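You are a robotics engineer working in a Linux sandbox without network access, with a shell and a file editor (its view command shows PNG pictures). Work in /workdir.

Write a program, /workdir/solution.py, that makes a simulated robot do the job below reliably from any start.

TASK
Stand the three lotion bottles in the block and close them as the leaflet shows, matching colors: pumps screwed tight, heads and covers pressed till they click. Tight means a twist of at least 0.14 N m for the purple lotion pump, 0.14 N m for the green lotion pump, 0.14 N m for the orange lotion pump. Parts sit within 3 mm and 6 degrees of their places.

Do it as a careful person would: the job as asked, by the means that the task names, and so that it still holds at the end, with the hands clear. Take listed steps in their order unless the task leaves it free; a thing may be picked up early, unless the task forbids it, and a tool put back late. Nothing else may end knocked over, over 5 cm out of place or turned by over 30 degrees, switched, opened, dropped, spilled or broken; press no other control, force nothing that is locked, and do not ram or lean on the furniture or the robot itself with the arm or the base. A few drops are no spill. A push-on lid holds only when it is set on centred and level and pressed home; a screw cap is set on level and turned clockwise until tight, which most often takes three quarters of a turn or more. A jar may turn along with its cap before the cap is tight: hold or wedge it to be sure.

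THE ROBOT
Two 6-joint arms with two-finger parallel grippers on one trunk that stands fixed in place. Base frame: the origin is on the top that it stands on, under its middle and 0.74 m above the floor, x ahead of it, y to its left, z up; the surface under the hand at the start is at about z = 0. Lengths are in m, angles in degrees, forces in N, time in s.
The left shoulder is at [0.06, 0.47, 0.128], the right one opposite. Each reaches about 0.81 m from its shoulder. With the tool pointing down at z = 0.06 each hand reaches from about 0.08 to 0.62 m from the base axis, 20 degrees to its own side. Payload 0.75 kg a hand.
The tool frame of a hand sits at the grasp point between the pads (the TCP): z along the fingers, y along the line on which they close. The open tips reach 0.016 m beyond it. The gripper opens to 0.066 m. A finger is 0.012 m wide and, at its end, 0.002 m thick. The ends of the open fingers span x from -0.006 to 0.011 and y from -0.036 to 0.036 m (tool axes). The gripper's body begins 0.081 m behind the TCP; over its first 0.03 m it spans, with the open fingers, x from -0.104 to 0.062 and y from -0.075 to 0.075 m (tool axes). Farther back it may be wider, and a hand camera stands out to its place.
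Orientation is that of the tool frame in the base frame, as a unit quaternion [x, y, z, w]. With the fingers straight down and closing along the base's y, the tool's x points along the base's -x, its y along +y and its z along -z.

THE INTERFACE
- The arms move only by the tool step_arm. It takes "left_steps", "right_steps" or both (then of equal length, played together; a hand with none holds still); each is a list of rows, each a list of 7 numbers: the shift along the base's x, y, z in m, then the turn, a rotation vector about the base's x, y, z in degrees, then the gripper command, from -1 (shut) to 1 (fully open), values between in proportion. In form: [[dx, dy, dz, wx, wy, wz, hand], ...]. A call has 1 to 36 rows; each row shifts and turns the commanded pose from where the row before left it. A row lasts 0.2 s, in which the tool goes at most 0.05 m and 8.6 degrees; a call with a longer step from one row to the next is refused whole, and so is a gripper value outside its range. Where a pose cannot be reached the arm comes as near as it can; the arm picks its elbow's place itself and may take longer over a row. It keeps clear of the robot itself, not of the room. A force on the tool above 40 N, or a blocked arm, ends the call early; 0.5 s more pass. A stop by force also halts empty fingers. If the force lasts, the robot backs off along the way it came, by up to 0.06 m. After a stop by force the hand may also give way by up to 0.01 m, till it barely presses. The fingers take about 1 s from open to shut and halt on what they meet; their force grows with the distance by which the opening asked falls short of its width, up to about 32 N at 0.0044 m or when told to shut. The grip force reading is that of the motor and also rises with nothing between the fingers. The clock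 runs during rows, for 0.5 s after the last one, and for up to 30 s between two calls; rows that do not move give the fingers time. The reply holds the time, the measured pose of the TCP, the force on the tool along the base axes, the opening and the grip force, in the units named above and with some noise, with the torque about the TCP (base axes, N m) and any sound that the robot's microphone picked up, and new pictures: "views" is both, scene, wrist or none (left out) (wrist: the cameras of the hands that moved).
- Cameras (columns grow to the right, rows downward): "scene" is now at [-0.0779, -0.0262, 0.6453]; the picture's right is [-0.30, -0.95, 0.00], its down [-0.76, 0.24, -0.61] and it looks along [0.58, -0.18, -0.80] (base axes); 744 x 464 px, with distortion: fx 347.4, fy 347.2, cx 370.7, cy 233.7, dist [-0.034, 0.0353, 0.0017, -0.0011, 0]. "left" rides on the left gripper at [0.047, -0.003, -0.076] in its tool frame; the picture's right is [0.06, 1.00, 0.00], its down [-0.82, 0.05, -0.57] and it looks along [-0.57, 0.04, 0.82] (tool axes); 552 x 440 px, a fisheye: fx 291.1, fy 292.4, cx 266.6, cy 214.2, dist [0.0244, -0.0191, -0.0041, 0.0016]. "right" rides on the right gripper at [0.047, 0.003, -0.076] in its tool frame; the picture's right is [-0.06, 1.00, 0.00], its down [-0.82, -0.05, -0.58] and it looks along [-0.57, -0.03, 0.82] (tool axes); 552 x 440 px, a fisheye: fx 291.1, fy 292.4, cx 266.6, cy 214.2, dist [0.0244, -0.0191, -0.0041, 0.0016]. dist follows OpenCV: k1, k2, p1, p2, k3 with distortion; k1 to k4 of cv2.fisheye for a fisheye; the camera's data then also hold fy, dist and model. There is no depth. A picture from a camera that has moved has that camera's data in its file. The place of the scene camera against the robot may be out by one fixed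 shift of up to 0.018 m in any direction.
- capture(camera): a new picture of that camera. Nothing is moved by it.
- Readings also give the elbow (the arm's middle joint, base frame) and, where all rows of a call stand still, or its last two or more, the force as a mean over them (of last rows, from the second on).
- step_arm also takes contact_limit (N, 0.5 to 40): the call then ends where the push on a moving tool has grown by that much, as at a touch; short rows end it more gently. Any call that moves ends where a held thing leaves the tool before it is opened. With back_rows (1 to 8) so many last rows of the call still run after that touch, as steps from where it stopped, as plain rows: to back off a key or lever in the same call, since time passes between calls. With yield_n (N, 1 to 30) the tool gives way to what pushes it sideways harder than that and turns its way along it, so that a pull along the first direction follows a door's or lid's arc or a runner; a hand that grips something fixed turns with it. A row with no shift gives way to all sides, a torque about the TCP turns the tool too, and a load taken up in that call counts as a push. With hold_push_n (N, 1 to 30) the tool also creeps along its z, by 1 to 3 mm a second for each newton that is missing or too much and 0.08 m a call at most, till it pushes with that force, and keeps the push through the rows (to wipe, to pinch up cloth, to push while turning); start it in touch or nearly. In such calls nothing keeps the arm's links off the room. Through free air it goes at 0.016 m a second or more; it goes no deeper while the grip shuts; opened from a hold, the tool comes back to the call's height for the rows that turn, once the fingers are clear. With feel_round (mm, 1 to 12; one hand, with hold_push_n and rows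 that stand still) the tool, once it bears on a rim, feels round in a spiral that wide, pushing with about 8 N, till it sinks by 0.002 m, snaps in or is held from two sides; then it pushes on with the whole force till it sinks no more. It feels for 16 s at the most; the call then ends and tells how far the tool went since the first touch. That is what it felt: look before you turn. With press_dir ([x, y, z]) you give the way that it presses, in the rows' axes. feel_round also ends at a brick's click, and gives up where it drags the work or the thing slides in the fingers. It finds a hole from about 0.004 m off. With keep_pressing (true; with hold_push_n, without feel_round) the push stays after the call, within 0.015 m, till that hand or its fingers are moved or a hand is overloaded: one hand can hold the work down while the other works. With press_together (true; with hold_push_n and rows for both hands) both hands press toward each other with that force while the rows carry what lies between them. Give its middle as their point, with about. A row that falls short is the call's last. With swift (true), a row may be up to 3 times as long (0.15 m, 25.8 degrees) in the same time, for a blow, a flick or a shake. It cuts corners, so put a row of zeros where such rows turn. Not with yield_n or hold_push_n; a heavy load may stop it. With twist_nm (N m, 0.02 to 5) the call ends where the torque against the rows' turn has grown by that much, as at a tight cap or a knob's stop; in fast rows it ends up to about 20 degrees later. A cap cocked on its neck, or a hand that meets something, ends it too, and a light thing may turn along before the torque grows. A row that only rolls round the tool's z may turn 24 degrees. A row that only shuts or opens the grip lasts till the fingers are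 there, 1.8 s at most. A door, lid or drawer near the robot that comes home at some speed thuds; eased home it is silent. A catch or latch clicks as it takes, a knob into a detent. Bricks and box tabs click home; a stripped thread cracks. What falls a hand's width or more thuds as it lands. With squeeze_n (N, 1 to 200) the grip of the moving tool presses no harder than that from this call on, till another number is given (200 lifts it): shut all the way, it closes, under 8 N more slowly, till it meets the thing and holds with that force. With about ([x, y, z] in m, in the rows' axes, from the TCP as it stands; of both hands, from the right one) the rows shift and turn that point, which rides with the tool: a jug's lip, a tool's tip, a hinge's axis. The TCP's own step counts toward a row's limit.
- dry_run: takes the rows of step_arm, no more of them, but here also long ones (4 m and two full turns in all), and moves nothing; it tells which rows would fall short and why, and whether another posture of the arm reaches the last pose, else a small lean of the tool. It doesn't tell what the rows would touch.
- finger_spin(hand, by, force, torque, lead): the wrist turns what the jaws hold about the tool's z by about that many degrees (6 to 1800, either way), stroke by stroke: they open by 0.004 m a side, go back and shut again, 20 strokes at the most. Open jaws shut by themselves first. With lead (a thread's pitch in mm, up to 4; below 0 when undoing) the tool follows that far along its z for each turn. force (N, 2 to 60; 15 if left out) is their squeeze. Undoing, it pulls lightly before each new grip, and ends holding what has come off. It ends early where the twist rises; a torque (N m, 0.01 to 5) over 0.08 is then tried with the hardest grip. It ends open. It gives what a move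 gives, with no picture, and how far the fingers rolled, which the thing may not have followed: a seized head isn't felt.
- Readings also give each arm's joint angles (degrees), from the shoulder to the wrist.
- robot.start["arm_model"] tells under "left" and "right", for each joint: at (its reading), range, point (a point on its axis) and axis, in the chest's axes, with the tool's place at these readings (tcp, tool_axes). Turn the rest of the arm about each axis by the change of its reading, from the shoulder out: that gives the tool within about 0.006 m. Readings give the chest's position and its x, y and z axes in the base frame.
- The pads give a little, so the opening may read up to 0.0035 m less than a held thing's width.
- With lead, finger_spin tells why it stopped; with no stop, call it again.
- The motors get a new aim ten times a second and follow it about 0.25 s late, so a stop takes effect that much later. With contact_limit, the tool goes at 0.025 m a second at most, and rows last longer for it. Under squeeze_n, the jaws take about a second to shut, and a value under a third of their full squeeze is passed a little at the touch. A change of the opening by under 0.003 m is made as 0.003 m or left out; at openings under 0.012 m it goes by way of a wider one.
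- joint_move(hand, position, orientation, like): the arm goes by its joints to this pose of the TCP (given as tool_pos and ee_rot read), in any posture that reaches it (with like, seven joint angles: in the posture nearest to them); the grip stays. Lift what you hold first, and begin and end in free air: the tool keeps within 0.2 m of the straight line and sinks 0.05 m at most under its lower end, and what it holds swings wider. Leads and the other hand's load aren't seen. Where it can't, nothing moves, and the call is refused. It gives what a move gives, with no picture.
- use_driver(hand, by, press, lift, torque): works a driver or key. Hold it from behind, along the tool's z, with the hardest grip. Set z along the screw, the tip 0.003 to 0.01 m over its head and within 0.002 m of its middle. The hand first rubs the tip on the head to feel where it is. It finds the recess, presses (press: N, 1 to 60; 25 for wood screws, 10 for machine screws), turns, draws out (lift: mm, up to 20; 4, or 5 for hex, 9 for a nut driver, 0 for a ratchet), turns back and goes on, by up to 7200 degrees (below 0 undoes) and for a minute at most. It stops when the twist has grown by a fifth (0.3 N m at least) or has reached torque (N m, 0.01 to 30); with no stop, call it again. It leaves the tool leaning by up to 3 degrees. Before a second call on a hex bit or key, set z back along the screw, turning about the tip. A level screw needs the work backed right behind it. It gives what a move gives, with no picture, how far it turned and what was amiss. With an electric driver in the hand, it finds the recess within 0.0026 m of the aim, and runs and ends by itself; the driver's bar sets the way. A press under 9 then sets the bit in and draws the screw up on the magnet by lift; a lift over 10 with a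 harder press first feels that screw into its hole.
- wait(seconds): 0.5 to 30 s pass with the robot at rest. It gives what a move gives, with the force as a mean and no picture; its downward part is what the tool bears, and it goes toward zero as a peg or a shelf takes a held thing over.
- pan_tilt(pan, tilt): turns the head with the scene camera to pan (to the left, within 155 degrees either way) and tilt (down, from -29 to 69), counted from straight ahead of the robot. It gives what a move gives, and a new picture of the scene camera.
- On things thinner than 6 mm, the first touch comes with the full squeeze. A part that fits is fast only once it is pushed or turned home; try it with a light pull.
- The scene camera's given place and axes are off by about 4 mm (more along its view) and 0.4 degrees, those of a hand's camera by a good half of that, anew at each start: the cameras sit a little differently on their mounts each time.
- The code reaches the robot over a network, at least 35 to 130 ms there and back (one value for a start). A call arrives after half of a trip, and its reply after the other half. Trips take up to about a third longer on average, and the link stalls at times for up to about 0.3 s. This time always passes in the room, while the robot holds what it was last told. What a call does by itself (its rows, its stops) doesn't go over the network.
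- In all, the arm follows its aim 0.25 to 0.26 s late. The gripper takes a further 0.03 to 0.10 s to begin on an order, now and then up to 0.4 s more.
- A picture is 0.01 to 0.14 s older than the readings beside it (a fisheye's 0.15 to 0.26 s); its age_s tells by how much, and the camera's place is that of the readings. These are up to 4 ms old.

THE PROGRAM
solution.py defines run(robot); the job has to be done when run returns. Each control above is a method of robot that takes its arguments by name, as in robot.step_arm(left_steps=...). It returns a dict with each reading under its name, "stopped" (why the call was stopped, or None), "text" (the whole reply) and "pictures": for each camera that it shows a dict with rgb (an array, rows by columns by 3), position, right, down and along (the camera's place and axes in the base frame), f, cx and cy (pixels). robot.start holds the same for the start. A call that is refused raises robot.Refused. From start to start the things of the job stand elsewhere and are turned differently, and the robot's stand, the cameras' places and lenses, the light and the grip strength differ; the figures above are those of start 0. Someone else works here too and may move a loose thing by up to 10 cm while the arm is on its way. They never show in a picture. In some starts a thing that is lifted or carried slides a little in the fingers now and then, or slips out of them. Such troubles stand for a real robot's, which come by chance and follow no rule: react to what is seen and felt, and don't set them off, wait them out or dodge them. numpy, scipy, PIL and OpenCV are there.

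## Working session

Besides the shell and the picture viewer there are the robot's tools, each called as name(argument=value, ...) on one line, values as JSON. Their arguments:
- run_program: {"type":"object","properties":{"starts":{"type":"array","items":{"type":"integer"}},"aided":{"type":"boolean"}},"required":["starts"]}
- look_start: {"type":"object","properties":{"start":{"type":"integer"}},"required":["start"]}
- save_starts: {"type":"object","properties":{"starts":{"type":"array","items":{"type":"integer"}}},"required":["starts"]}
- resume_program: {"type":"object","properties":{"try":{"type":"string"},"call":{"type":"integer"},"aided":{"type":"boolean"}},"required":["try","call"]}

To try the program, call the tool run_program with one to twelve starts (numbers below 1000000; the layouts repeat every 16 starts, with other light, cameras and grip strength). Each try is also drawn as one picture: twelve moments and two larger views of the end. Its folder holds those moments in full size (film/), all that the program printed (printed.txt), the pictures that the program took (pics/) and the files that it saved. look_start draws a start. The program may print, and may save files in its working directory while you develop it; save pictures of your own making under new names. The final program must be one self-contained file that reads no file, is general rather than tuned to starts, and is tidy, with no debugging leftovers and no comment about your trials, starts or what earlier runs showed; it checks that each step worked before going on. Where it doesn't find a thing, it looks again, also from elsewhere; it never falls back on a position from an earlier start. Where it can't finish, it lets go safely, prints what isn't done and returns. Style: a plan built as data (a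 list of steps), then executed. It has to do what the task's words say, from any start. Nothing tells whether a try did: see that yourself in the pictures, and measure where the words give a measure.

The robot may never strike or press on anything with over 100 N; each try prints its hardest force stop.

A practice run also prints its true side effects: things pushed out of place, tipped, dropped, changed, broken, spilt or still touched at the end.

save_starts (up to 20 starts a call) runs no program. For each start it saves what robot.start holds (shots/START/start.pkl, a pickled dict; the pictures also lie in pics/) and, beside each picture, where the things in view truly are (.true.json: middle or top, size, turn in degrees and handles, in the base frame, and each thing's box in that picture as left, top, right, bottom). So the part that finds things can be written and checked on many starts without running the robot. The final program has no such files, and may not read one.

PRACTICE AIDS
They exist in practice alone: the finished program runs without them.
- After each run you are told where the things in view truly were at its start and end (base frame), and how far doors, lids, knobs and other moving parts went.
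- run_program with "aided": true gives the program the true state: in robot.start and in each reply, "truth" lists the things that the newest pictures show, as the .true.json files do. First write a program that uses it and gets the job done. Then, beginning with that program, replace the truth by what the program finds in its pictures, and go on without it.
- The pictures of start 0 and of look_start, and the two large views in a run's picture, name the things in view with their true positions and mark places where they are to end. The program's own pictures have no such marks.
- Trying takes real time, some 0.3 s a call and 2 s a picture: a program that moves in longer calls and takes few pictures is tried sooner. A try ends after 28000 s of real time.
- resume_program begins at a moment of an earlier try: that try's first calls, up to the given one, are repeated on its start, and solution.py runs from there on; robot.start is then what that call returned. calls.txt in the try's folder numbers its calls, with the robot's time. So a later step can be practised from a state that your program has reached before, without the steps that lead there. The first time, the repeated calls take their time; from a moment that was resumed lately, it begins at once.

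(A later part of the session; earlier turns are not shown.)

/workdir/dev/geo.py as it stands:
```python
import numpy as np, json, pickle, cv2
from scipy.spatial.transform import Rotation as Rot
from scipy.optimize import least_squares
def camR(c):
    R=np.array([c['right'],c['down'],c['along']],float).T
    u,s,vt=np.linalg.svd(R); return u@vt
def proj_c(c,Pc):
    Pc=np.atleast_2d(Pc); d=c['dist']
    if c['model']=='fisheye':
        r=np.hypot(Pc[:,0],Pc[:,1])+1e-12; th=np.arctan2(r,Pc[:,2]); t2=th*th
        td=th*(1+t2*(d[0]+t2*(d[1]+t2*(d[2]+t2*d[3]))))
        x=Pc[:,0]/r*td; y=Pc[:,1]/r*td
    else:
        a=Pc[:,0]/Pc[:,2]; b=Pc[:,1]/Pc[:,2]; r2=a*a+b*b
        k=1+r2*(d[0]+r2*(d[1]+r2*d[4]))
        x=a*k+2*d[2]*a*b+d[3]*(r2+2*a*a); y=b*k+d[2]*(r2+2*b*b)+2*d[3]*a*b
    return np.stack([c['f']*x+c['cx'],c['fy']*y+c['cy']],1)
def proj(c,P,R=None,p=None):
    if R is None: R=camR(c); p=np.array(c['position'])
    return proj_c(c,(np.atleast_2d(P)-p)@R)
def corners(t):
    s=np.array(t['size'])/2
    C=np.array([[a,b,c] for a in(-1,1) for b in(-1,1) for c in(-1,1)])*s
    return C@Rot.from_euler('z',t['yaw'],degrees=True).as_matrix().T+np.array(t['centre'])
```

View /workdir/tmp/a.png

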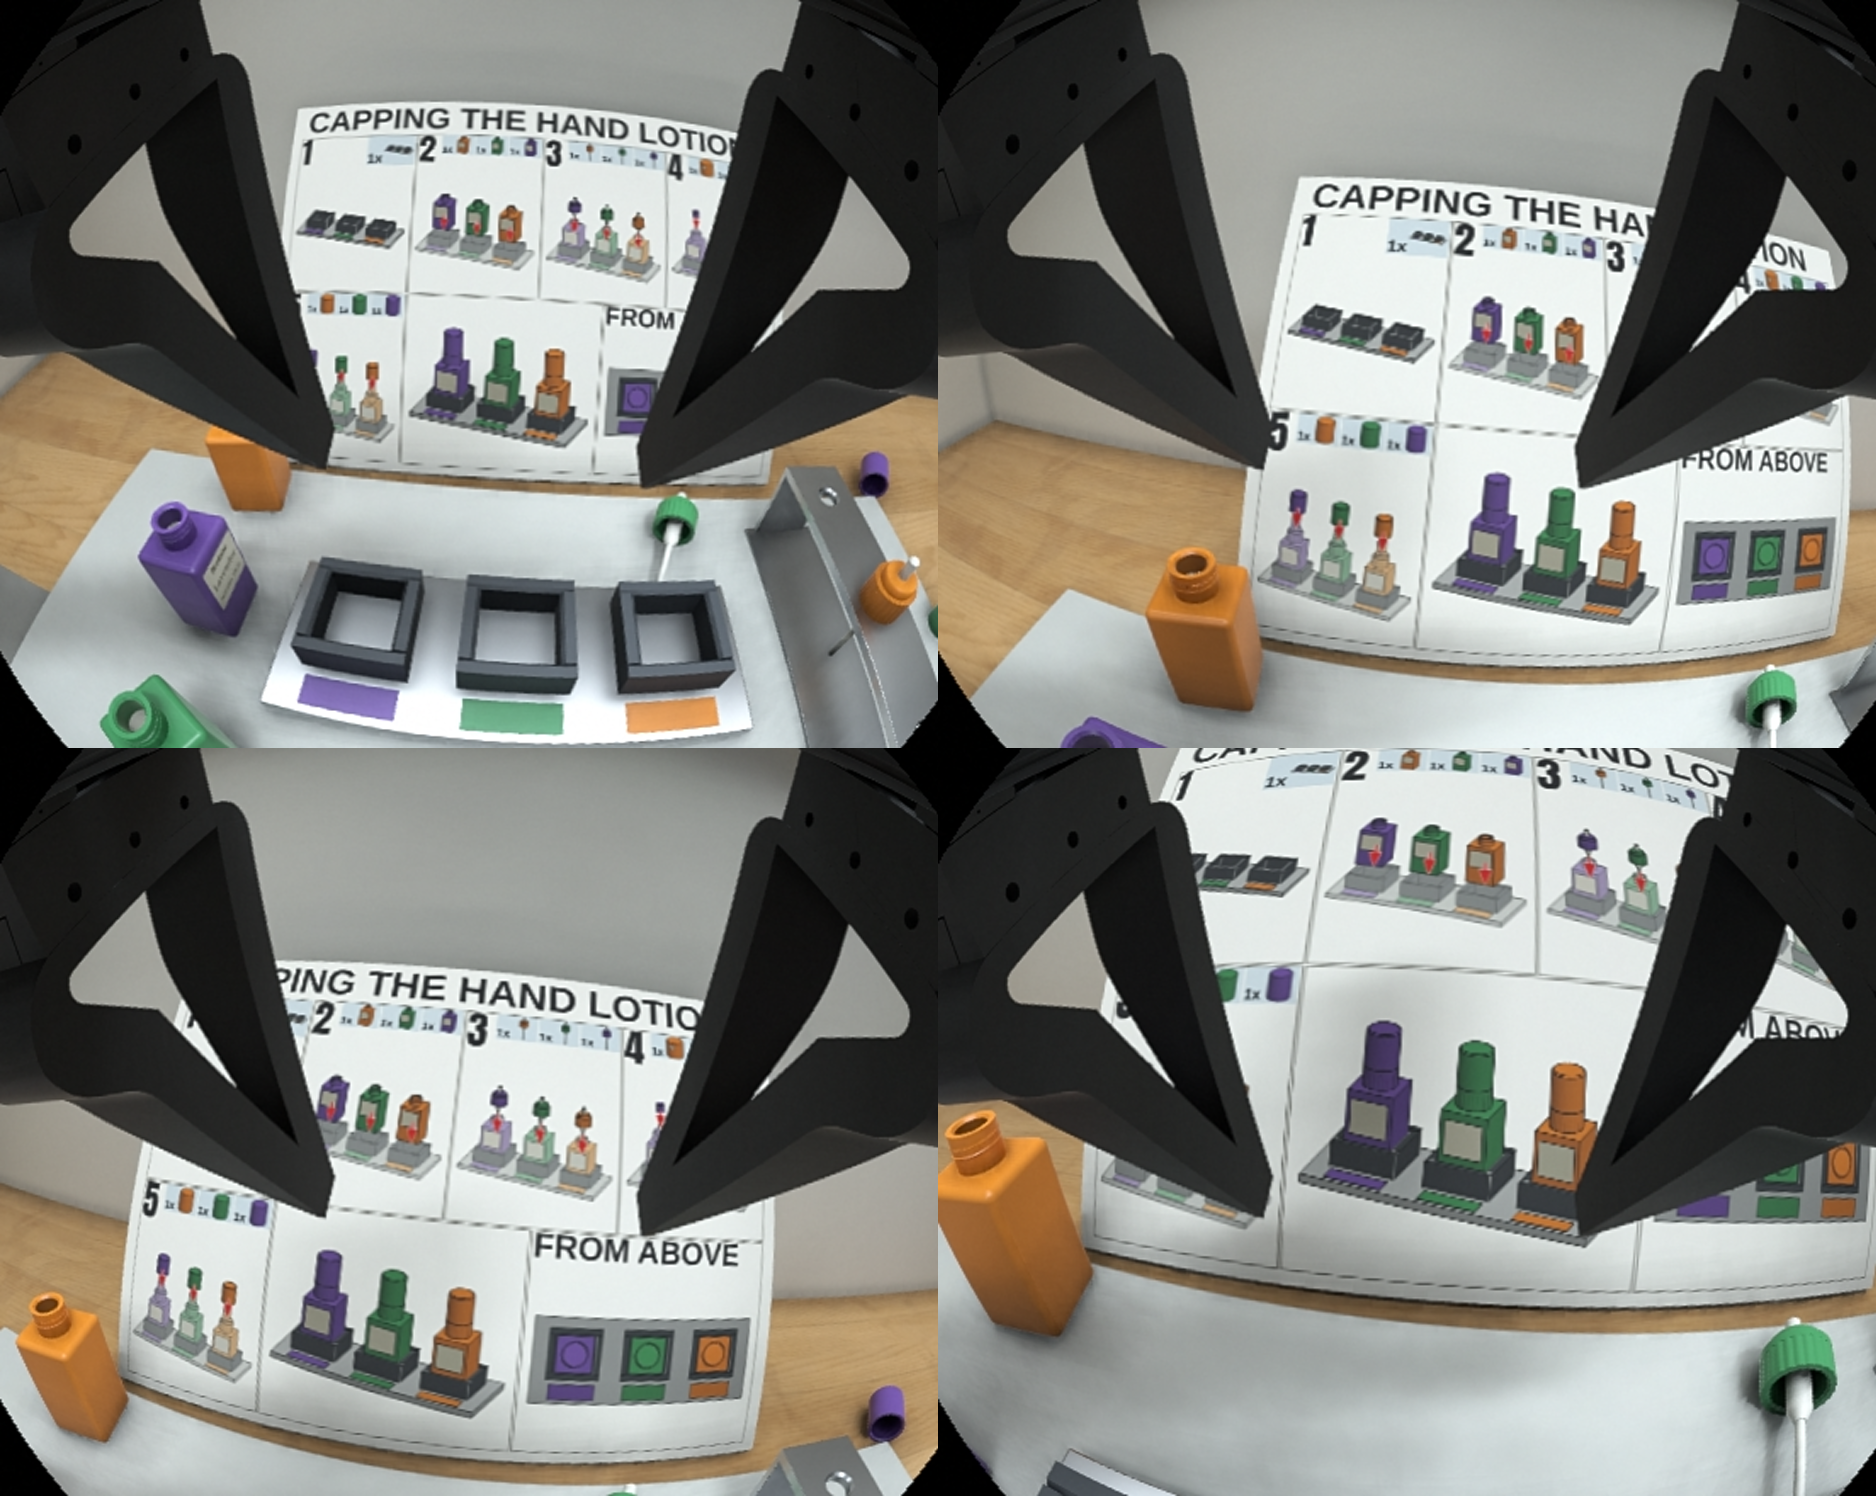

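```bash
cd /workdir; cat > dev/mont.py <<'EOF'
import cv2,numpy as np,sys
def mont(files,out,cols=3,scale=1.0,rot=True,labels=None):
    ims=[]
    for i,f in enumerate(files):
        a=cv2.imread(f) if isinstance(f,str) else f
        if rot and a.shape[1]==552: a=cv2.rotate(a,cv2.ROTATE_180)
        a=cv2.resize(a,None,fx=scale,fy=scale,interpolation=cv2.INTER_CUBIC)
        lab=labels[i] if labels else (f.split('/')[-1] if isinstance(f,str) else str(i))
        cv2.putText(a,lab,(4,14),0,.45,(0,255,255),1)
        ims.append(a)
    H=max(a.shape[0] for a in ims);W=max(a.shape[1] for a in ims)
    ims=[cv2.copyMakeBorder(a,0,H-a.shape[0],0,W-a.shape[1],0) for a in ims]
    while len(ims)%cols: ims.append(np.zeros_like(ims[0]))
    cv2.imwrite(out,np.vstack([np.hstack(ims[i:i+cols]) for i in range(0,len(ims),cols)]))
if __name__=='__main__':
    mont(sys.argv[4:],sys.argv[1],int(sys.argv[2]),float(sys.argv[3]))
EOF
python3 dev/mont.py tmp/a.png 3 1.1 $(ls runs/003_start0/pics/*_right.png | tail -12 | head -9)
```

```text
(no output)
```

View /workdir/tmp/a.png

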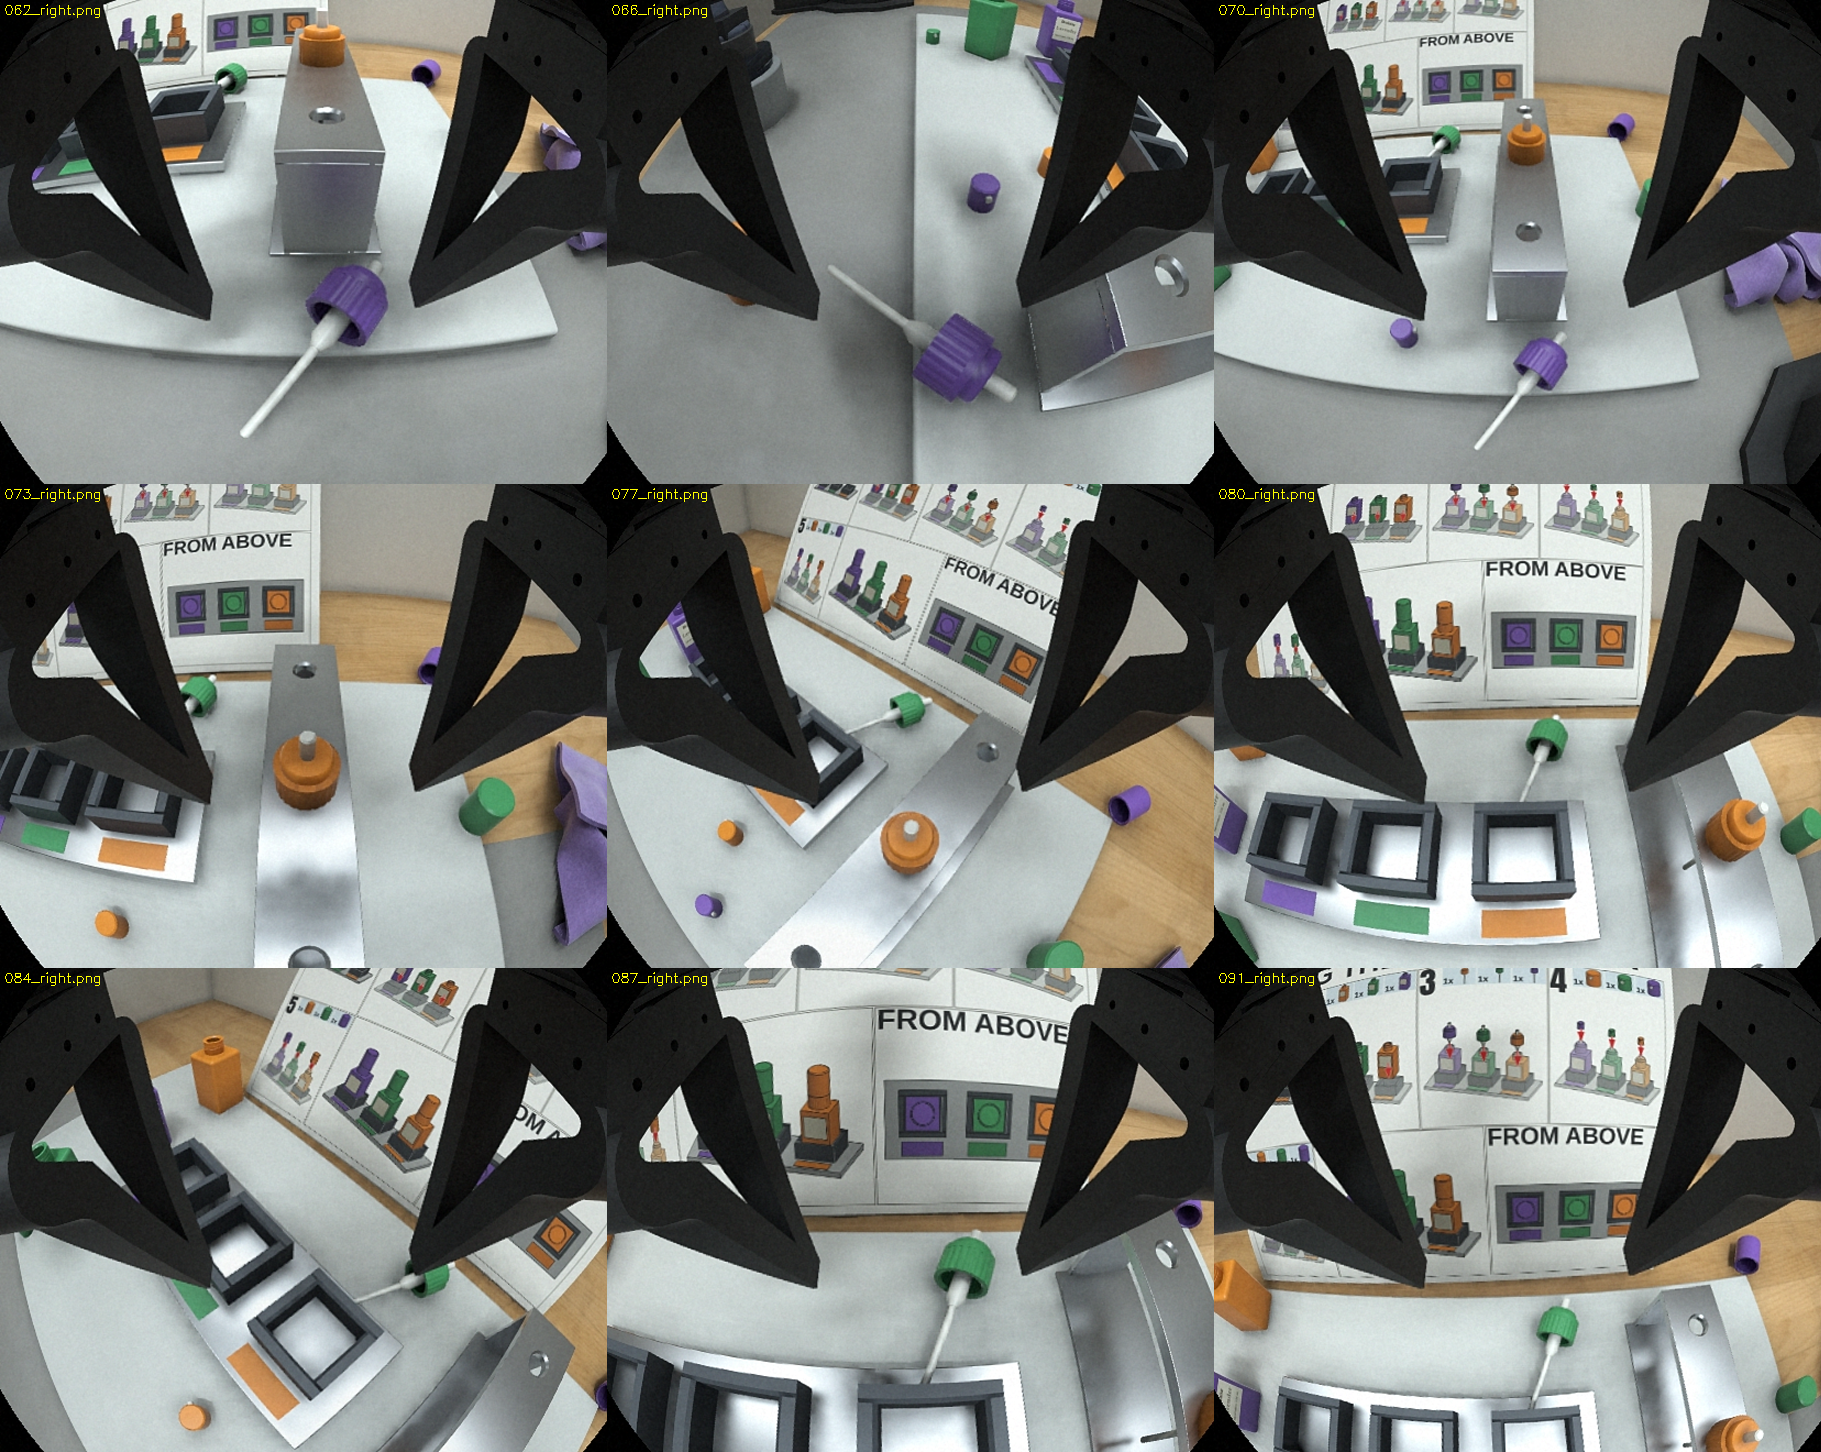

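```bash
cd /workdir; cat > dev/zoom.py <<'EOF'
import cv2,numpy as np,sys
def zoom(f,x0,y0,x1,y1,s,out,gamma=0.6,grid=20):
    a=cv2.imread(f) if isinstance(f,str) else f
    a=a[y0:y1,x0:x1]
    a=(255*(a/255.)**gamma).astype(np.uint8)
    a=cv2.resize(a,None,fx=s,fy=s,interpolation=cv2.INTER_CUBIC)
    if grid:
      for x in range((x0+grid-1)//grid*grid,x1,grid):
        X=int((x-x0+.5)*s); cv2.line(a,(X,0),(X,10),(0,0,255),1); cv2.putText(a,str(x),(X-12,22),0,.4,(0,0,255),1)
      for y in range((y0+grid-1)//grid*grid,y1,grid):
        Y=int((y-y0+.5)*s); cv2.line(a,(0,Y),(10,Y),(0,0,255),1); cv2.putText(a,str(y),(12,Y+4),0,.4,(0,0,255),1)
    if out: cv2.imwrite(out,a)
    return a
if __name__=='__main__':
    zoom(sys.argv[1],*map(int,sys.argv[2:7]),sys.argv[7])
EOF
python3 dev/zoom.py runs/003_start0/pics/001_left.png 90 0 410 130 5 tmp/a.png; python3 dev/zoom.py runs/003_start0/pics/080_right.png 180 0 340 170 7 tmp/b.png
```

```text
(no output)
```

View /workdir/tmp/a.png

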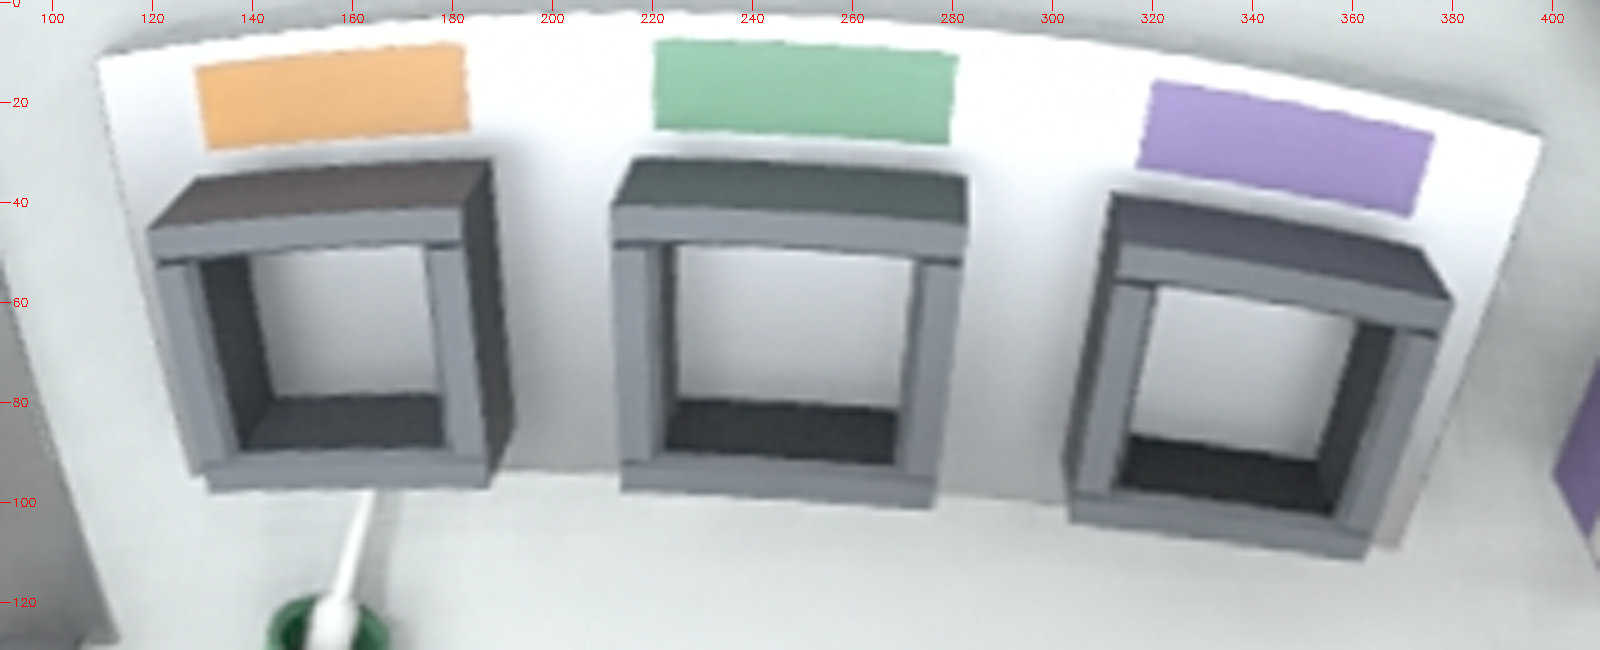

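View /workdir/tmp/b.png

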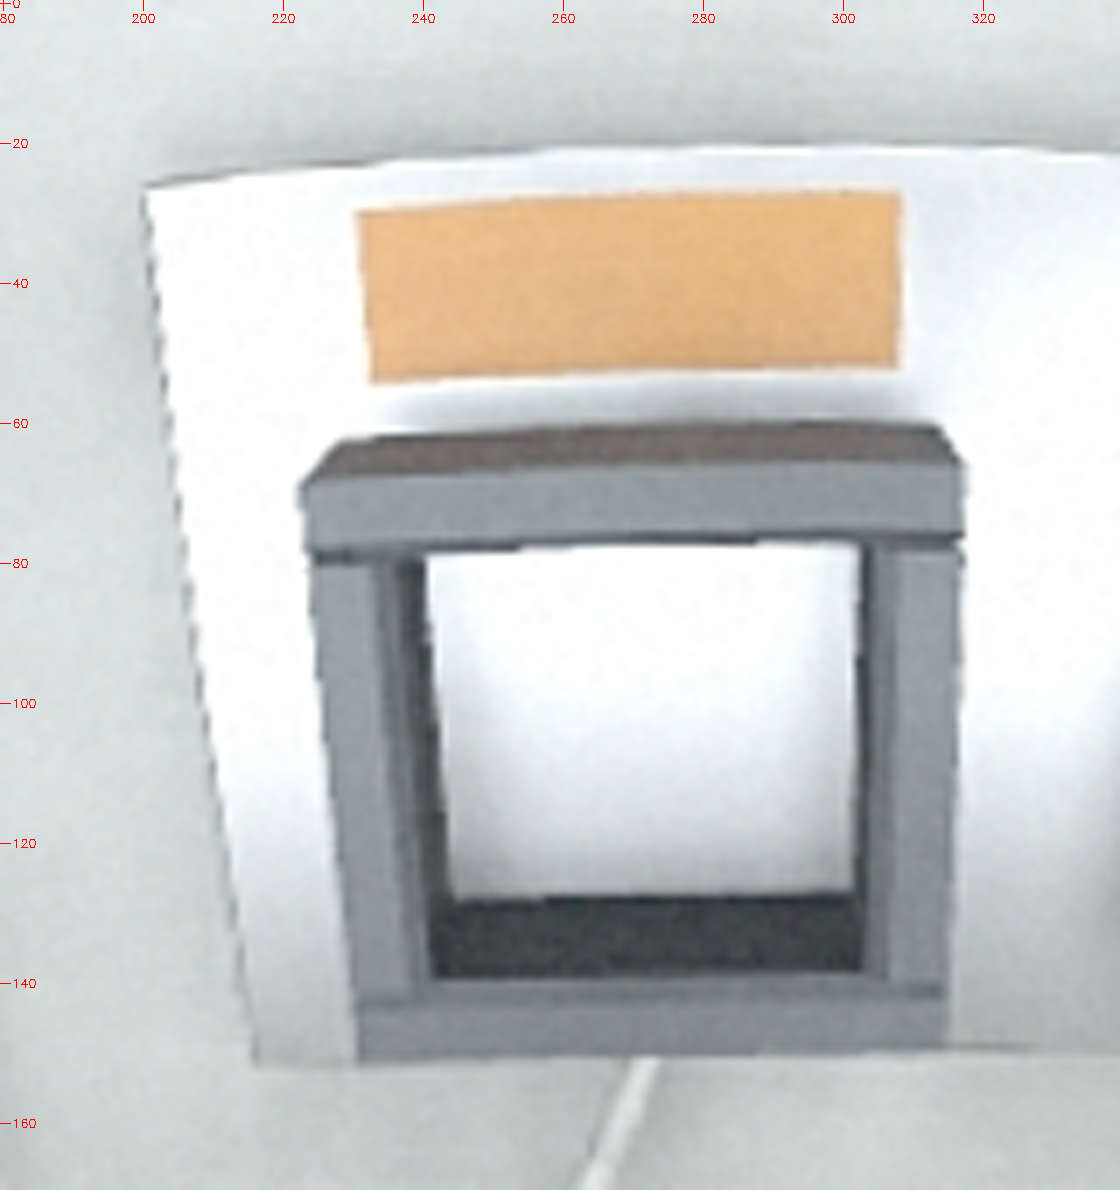

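```bash
cd /workdir/dev; cat > t2.py <<'EOF'
from geo import *
np.set_printoptions(precision=2,suppress=True,linewidth=200)
A=[('pl',-1,-1,97,60),('pl',-1,1,1541,137),('pl',1,1,1398,548),('pl',1,-1,192,474),
('pa-1',-1,-1,195,67),('pa-1',-1,1,464,43),('pa-1',1,1,468,130),('pa-1',1,-1,206,150),
('pa0',-1,-1,655,38),('pa0',-1,1,958,55),('pa0',1,1,949,144),('pa0',1,-1,654,129),
('pa1',-1,-1,1154,80),('pa1',-1,1,1435,134),('pa1',1,1,1411,216),('pa1',1,-1,1137,167),
('to-1',-1,-1,148,229),('to-1',-1,1,461,207),('to-1',1,1,488,487),('to-1',1,-1,210,492),
('to0',-1,-1,612,203),('to0',-1,1,968,222),('to0',1,1,933,508),('to0',1,-1,621,491),
('to1',-1,-1,1115,243),('to1',-1,1,1453,299),('to1',1,1,1364,561),('to1',1,-1,1069,521),
('bo-1',-1,-1,197,178),('bo-1',-1,1,491,159),('bo0',-1,-1,633,158),('bo0',-1,1,967,177),('bo1',-1,-1,1112,192),('bo1',-1,1,1420,248),
('in-1',1,-1,273,398),('in0',1,-1,676,398),('in1',1,1,1315,462)]
B=[('pl',-1,-1,146,190),('pl',1,-1,254,1066),('pa-1',-1,-1,356,212),('pa-1',-1,1,903,190),('pa-1',1,1,900,367),('pa-1',1,-1,371,383),
('to-1',-1,-1,299,485),('to-1',-1,1,965,461),('to-1',1,1,949,1049),('to-1',1,-1,357,1060),('bo-1',-1,-1,342,440),('bo-1',-1,1,940,425),('in-1',1,-1,455,902),('in-1',1,1,855,890)]
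V=[(json.load(open('../runs/003_start0/pics/001_left.json')),A,90,5),(json.load(open('../runs/003_start0/pics/080_right.json')),B,180,7)]
def P(k,a,b,g):
    zt,s,o,i,cx,pw,x1,x2=g/1000
    if k=='pl': return [a*.05,b*.132,zt]
    n=int(k[2:])
    if k[:2]=='pa': return [x1 if a<0 else x2,n*s+b*pw,zt]
    if k[:2]=='to': return [cx+a*o,n*s+b*o,.044]
    if k[:2]=='bo': return [cx+a*o,n*s+b*o,zt]
    if k[:2]=='in': return [cx+a*i,n*s+b*i,zt]
def res(x):
    out=[]
    for j,(c,L,x0,s) in enumerate(V):
        y=x[8+6*j:14+6*j]
        R=Rot.from_rotvec(y[:3]).as_matrix()@camR(c); p=c['position']+y[3:]
        X=np.array([P(k,a,b,x[:8]) for k,a,b,_,_ in L])+[.346,-.01,0]
        uv=np.array([[u/s+x0-.5,v/s-.5] for *_,u,v in L])
        out.append((proj(c,X,R,p)-uv).ravel())
    return np.concatenate(out)
r=least_squares(res,np.r_[16,85,30,22,10,25,-45,-30,np.zeros(12)],x_scale='jac')
print(r.x[:8],np.sqrt(np.mean(r.fun**2)))
for j in range(2):
    y=r.x[8+6*j:14+6*j]; print(np.degrees(y[:3]),y[3:]*1000)
    c=V[j][0]; 
    Rt=np.array([[0.06,1,0],[-.82,.05,-.57],[-.57,.04,.82]]).T
    tcp=camR(c)@(Rt.T@-np.array([.047,0,-.076])); print(' tcp err',(y[3:]+Rot.from_rotvec(y[:3]).apply(tcp)-tcp)*1000)
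EOF
python3 t2.py
```

```text
[ 21.21  85.66  29.85  22.06   8.29  26.05 -45.   -27.37] 0.3352802410195902
[-2.14  7.84  1.83] [ 2.03 10.59  9.9 ]
 tcp err [-4.58 11.2  -0.4 ]
[-1.69 -4.45  1.07] [-5.42  5.64 -2.76]
 tcp err [0.43 4.4  1.31]
```

```bash
cd /workdir/dev; cat > kin0.py <<'EOF'
import numpy as np
from scipy.spatial.transform import Rotation as Rot
L1,L2,L3,DELTA=np.hypot(.3,.06),.3,.1997,np.arctan2(.06,.3)
LO=np.radians([-175,-104,2,-175,-105,-175]);HI=np.radians([175,70,178,175,126,175])
def rz(a):
    c,s=np.cos(a),np.sin(a); return np.array([[c,-s,0],[s,c,0],[0,0,1]])
def ry(a):
    c,s=np.cos(a),np.sin(a); return np.array([[c,0,s],[0,1,0],[-s,0,c]])
def rx(a):
    c,s=np.cos(a),np.sin(a); return np.array([[1,0,0],[0,c,-s],[0,s,c]])
def sg(h): return -1. if h=='left' else 1.
def sh(h): return np.array([.06,-.47*sg(h),.1279])
def fk(h,q,L3=L3):
    s=sg(h); Z=rz(s*q[0])
    W=sh(h)+Z@(L1*ry(q[1]+DELTA)[:,2]+L2*ry(q[1]+q[2])[:,2])
    R=Z@ry(q[1]+q[2])@rz(s*q[3])@ry(q[4])@rz(s*q[5])
    return W+L3*R[:,2],R
def wrap(a): return (a+np.pi)%(2*np.pi)-np.pi
def ik(h,p,R,like=None):
    s=sg(h); W=p-L3*R[:,2]-sh(h); d=np.linalg.norm(W)
    if d>L1+L2-1e-4: return None
    psi=np.arctan2(W[1],W[0]); g=np.arctan2(np.hypot(W[0],W[1]),W[2])
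    a=np.arccos((L1*L1+d*d-L2*L2)/(2*L1*d)); b=np.arccos((L2*L2+d*d-L1*L1)/(2*L2*d))
    M=(rz(psi)@ry(g+b)).T@R
    q6=np.arccos(np.clip(M[2,2],-1,1)); q5=np.arctan2(M[1,2],M[0,2]); q7=np.arctan2(M[2,1],-M[2,0])
    q2=g-a-DELTA
    A=np.array([s*psi,q2,g+b-q2,s*q5,q6,s*q7]); B=A.copy(); B[3]=wrap(A[3]+np.pi);B[4]=-q6;B[5]=wrap(A[5]+np.pi)
    if like is None: return A if abs(A[3])<=abs(B[3]) else B
    return A if np.abs(A-like).sum()<=np.abs(B-like).sum() else B
def qof(r,h): return np.radians(np.array(r[h+'_joint angles']))[[0,1,3,4,5,6]]
def pose(r,h): return np.array(r[h+'_tool_pos'],float),Rot.from_quat(r[h+'_ee_rot']).as_matrix()
EOF
cat > t3.py <<'EOF'
from kin0 import *
from geo import *
np.set_printoptions(precision=2,suppress=True,linewidth=200)
L=pickle.load(open('../runs/003_start0/log.pkl','rb'))
for h in('left','right'):
  E=[]
  for n,kw,r in L:
    if 'time' in r:
        p,R=fk(h,qof(r,h)); p2,R2=pose(r,h)
        E.append(np.r_[(p2-p)*1000,R.T@(p2-p)*1000,Rot.from_matrix(R2@R.T).as_rotvec(degrees=True)]); last=r
    if 'pictures' in r and h in r['pictures'] and n=='capture':
        c=r['pictures'][h]; p2,R2=pose(last,h)
        print(h,R2.T@(c['position']-p2)*1000,Rot.from_matrix(R2.T@camR(c)).as_rotvec(degrees=True))
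  E=np.array(E);print(E.mean(0),E.std(0))
print(repr(L[1][2]['left_tool_pos']),L[1][2]['left_ee_rot'],L[1][2]['pictures']['left']['right'])
EOF
python3 t3.py
```

```text
left [ 46.5   -2.04 -74.46] [-28.   -26.38  83.71]
left [ 46.41  -2.11 -74.77] [-27.92 -26.32  83.57]
left [ 46.78  -2.1  -74.73] [-27.97 -26.38  83.66]
left [ 47.48  -1.86 -74.8 ] [-27.96 -26.41  83.55]
left [ 47.96  -2.39 -75.04] [-28.13 -26.46  83.56]
left [ 47.99  -2.87 -75.43] [-28.04 -26.49  83.61]
left [ 46.39  -2.59 -74.32] [-28.03 -26.35  83.71]
left [ 46.81  -1.76 -74.61] [-27.98 -26.35  83.66]
left [ 48.12  -1.9  -75.33] [-28.   -26.47  83.49]
left [ 47.49  -1.65 -74.69] [-27.88 -26.56  83.62]
left [ 47.2   -1.94 -74.98] [-27.94 -26.55  83.56]
left [ 47.62  -1.83 -74.55] [-28.03 -26.5   83.55]
left [ 47.01  -1.93 -74.43] [-28.   -26.46  83.6 ]
left [ 46.87  -2.01 -74.48] [-27.89 -26.43  83.65]
[-0.26  0.22  0.08  0.19  0.15 -0.17 -0.02 -0.03  0.04] [0.26 0.26 0.35 0.33 0.32 0.3  0.06 0.06 0.06]
right [ 47.45   2.3  -75.48] [-26.77 -28.54  90.19]
right [ 47.27   2.99 -75.54] [-26.87 -28.41  90.34]
right [ 47.08   2.42 -75.58] [-26.71 -28.59  90.27]
right [ 47.09   2.53 -75.62] [-26.78 -28.43  90.3 ]
right [ 47.04   2.51 -75.62] [-26.81 -28.38  90.29]
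right [ 46.99   2.39 -75.72] [-26.74 -28.45  90.27]
right [ 47.22   2.68 -75.42] [-26.79 -28.44  90.2 ]
right [ 47.09   2.43 -75.44] [-26.76 -28.51  90.28]
right [ 46.84   2.79 -75.43] [-26.72 -28.52  90.25]
right [ 47.07   2.44 -75.52] [-26.84 -28.48  90.22]
right [ 47.14   2.84 -75.67] [-26.67 -28.55  90.25]
right [ 47.14   2.38 -75.55] [-26.87 -28.44  90.23]
[-0.27 -0.4  -0.04  0.3  -0.36  0.04  0.02 -0.07 -0.02] [0.22 0.15 0.28 0.23 0.19 0.28 0.05 0.05 0.04]
[0.2996, -0.0024, 0.2275] [0.009, 0.968, 0.013, 0.252] [-0.04  1.   -0.  ]
```

```bash
cd /workdir; cat > dev/base1.py <<'EOF'
import pickle, time, os
np.set_printoptions(precision=4,suppress=True,linewidth=200)
def rv(R): return Rot.from_matrix(R).as_rotvec(degrees=True)
class Rec:
    def __init__(s,robot):
        s.r=robot; s.log=[('start',{},robot.start,None)]; s.last=dict(robot.start)
        s.cmd={h:pose(s.last,h) for h in('left','right')}; s.grip={'left':1.,'right':1.}
    def pose(s,h): return pose(s.last,h)
    def call(s,name,**kw):
        try: r=getattr(s.r,name)(**kw)
        except s.r.Refused as e:
            print('REFUSED',name,e); return None
        s.log.append((name,kw,r,dict(s.cmd)))
        if 'time' in r: s.last.update(r)
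        extra=[l for l in r['text'].split('\n') if not l.startswith(('time','left_','right_','chest','head pan','left joints','right joints','taken','stops so'))]
        if extra: print('   >>',len(s.log)-1,name,extra)
        return r
    def path(s,h,poses,still=0,quiet=False,**kw):
        rows=[]; p0,R0=s.cmd[h]
        for p,R in poses:
            rows.append(list(p-p0)+list(rv(R@R0.T))+[s.grip[h]]); p0,R0=p,R
        rows+=[[0]*6+[s.grip[h]]]*still
        s.cmd[h]=(p0,R0)
        while rows:
            r=s.call('step_arm',**{h+'_steps':rows[:36]},**kw); rows=rows[36:]
            if r['stopped'] or 'out of reach' in r['text']: s.cmd[h]=s.pose(h); break
        q,Q=s.pose(h)
        if not quiet: print(len(s.log)-1,h,'t=%.1f'%r['time'],'cmd',p0,'err mm',((q-p0)*1000).round(1),'rot',rv(Q@R0.T).round(1),'F',r[h+'_force'],r[h+'_torque'],'w',r[h+'_gripper_width'],r[h+'_gripper_force'])
        return r
    def go(s,h,p,R=None,grip=None,speed=.03,**kw):
        p0,R0=s.cmd[h]; p=np.array(p,float)
        if R is None: R=R0
        if grip is not None: s.grip[h]=grip
        w=rv(R@R0.T)
        n=int(max(1,np.ceil(np.linalg.norm(p-p0)/speed),np.ceil(np.linalg.norm(w)/8)))
        return s.path(h,[(p0+(p-p0)*k/n,Rot.from_rotvec(w*k/n,degrees=True).as_matrix()@R0) for k in range(1,n+1)],**kw)
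    def goq(s,h,q,speed=.04,**kw):
        q0=ik(h,*s.cmd[h],like=qof(s.last,h))
        P=[fk(h,q0+(q-q0)*t) for t in np.linspace(0,1,41)]
        n=max(max(np.linalg.norm(a[0]-b[0])/speed,np.linalg.norm(rv(a[1]@b[1].T))/8) for a,b in zip(P,P[1:]))*40
        n=int(max(1,np.ceil(n)))
        return s.path(h,[fk(h,q0+(q-q0)*k/n) for k in range(1,n+1)],**kw)
    def save(s):
        pickle.dump(s.log,open('log.pkl','wb'))
def down(yaw=0,pitch=0,roll=0):
    return rz(np.radians(yaw))@ry(np.radians(-pitch))@rx(np.radians(roll))@ry(np.pi)
EOF
cat dev/kin0.py dev/base1.py > solution.py; cat >> solution.py <<'EOF'
def run(robot):
    s=Rec(robot)
    T={t['name']:t for t in robot.start['truth']}
    B=np.array(T['capping block']['centre'])
    rng=np.random.default_rng(int(abs(B[1])*1e4))
    r=robot.dry_run(left_steps=[[0,0,.01,0,0,0,1]]); print(r)
    park={'left':([.3,.42,.25],down(-10)),'right':([.3,-.42,.25],down(10))}
    for h in park: s.goq(h,ik(h,np.array(park[h][0]),park[h][1]))
    s.call('pan_tilt',pan=8,tilt=54)
    for h in park:
        n=0
        while n<22:
            p=np.array([rng.uniform(.14,.43),rng.uniform(-.1,.35) if h=='left' else rng.uniform(-.3,.1),rng.uniform(.16,.24)])
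            tilt=rng.choice([0,0,0,20,45]); psi=np.arctan2(p[1]-sh(h)[1],p[0]-sh(h)[0])+rng.uniform(-.7,.7)
            R=rz(psi)@ry(-np.radians(tilt))@ry(np.pi)@rz(rng.uniform(-2.8,2.8))
            if tilt: p[2]=max(p[2],.2)
            q=ik(h,p,R)
            if q is None or (q<LO+.15).any() or (q>HI-.15).any() or q[2]<.5 or abs(q[4])<.3 or q[4]<0: continue
            c=p+R@[.047,0,-.076]; d=B-c; d/=np.linalg.norm(d)
            if d@(R@[-.25,0,.97])<.86: continue
            q0=ik(h,*s.cmd[h],like=qof(s.last,h))
            P=np.array([fk(h,q0+(q-q0)*t)[0] for t in np.linspace(0,1,20)])
            if P[:,2].min()<.158 or P[:,0].max()>.45: continue
            s.goq(h,q,still=2,views='wrist'); n+=1
        p,R=s.cmd[h]
        s.go(h,[p[0],p[1],.22]) if ik(h,np.array([p[0],p[1],.23]),R) is not None else None
        s.goq(h,ik(h,np.array([.3,.1*-sg(h),.22]),down(40*sg(h))))
        s.go(h,[.33,.06*-sg(h),.16])
        p,R=s.cmd[h]
        for ax in range(3):
            for k in list(range(1,9))+list(range(7,-9,-1))+list(range(-7,1)):
                s.go(h,p+np.eye(3)[ax]*k*.002,quiet=True)
        s.go(h,[.3,.1*-sg(h),.22])
        s.goq(h,ik(h,np.array(park[h][0]),park[h][1]))
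    s.save()
EOF
```

```text
(no output)
```

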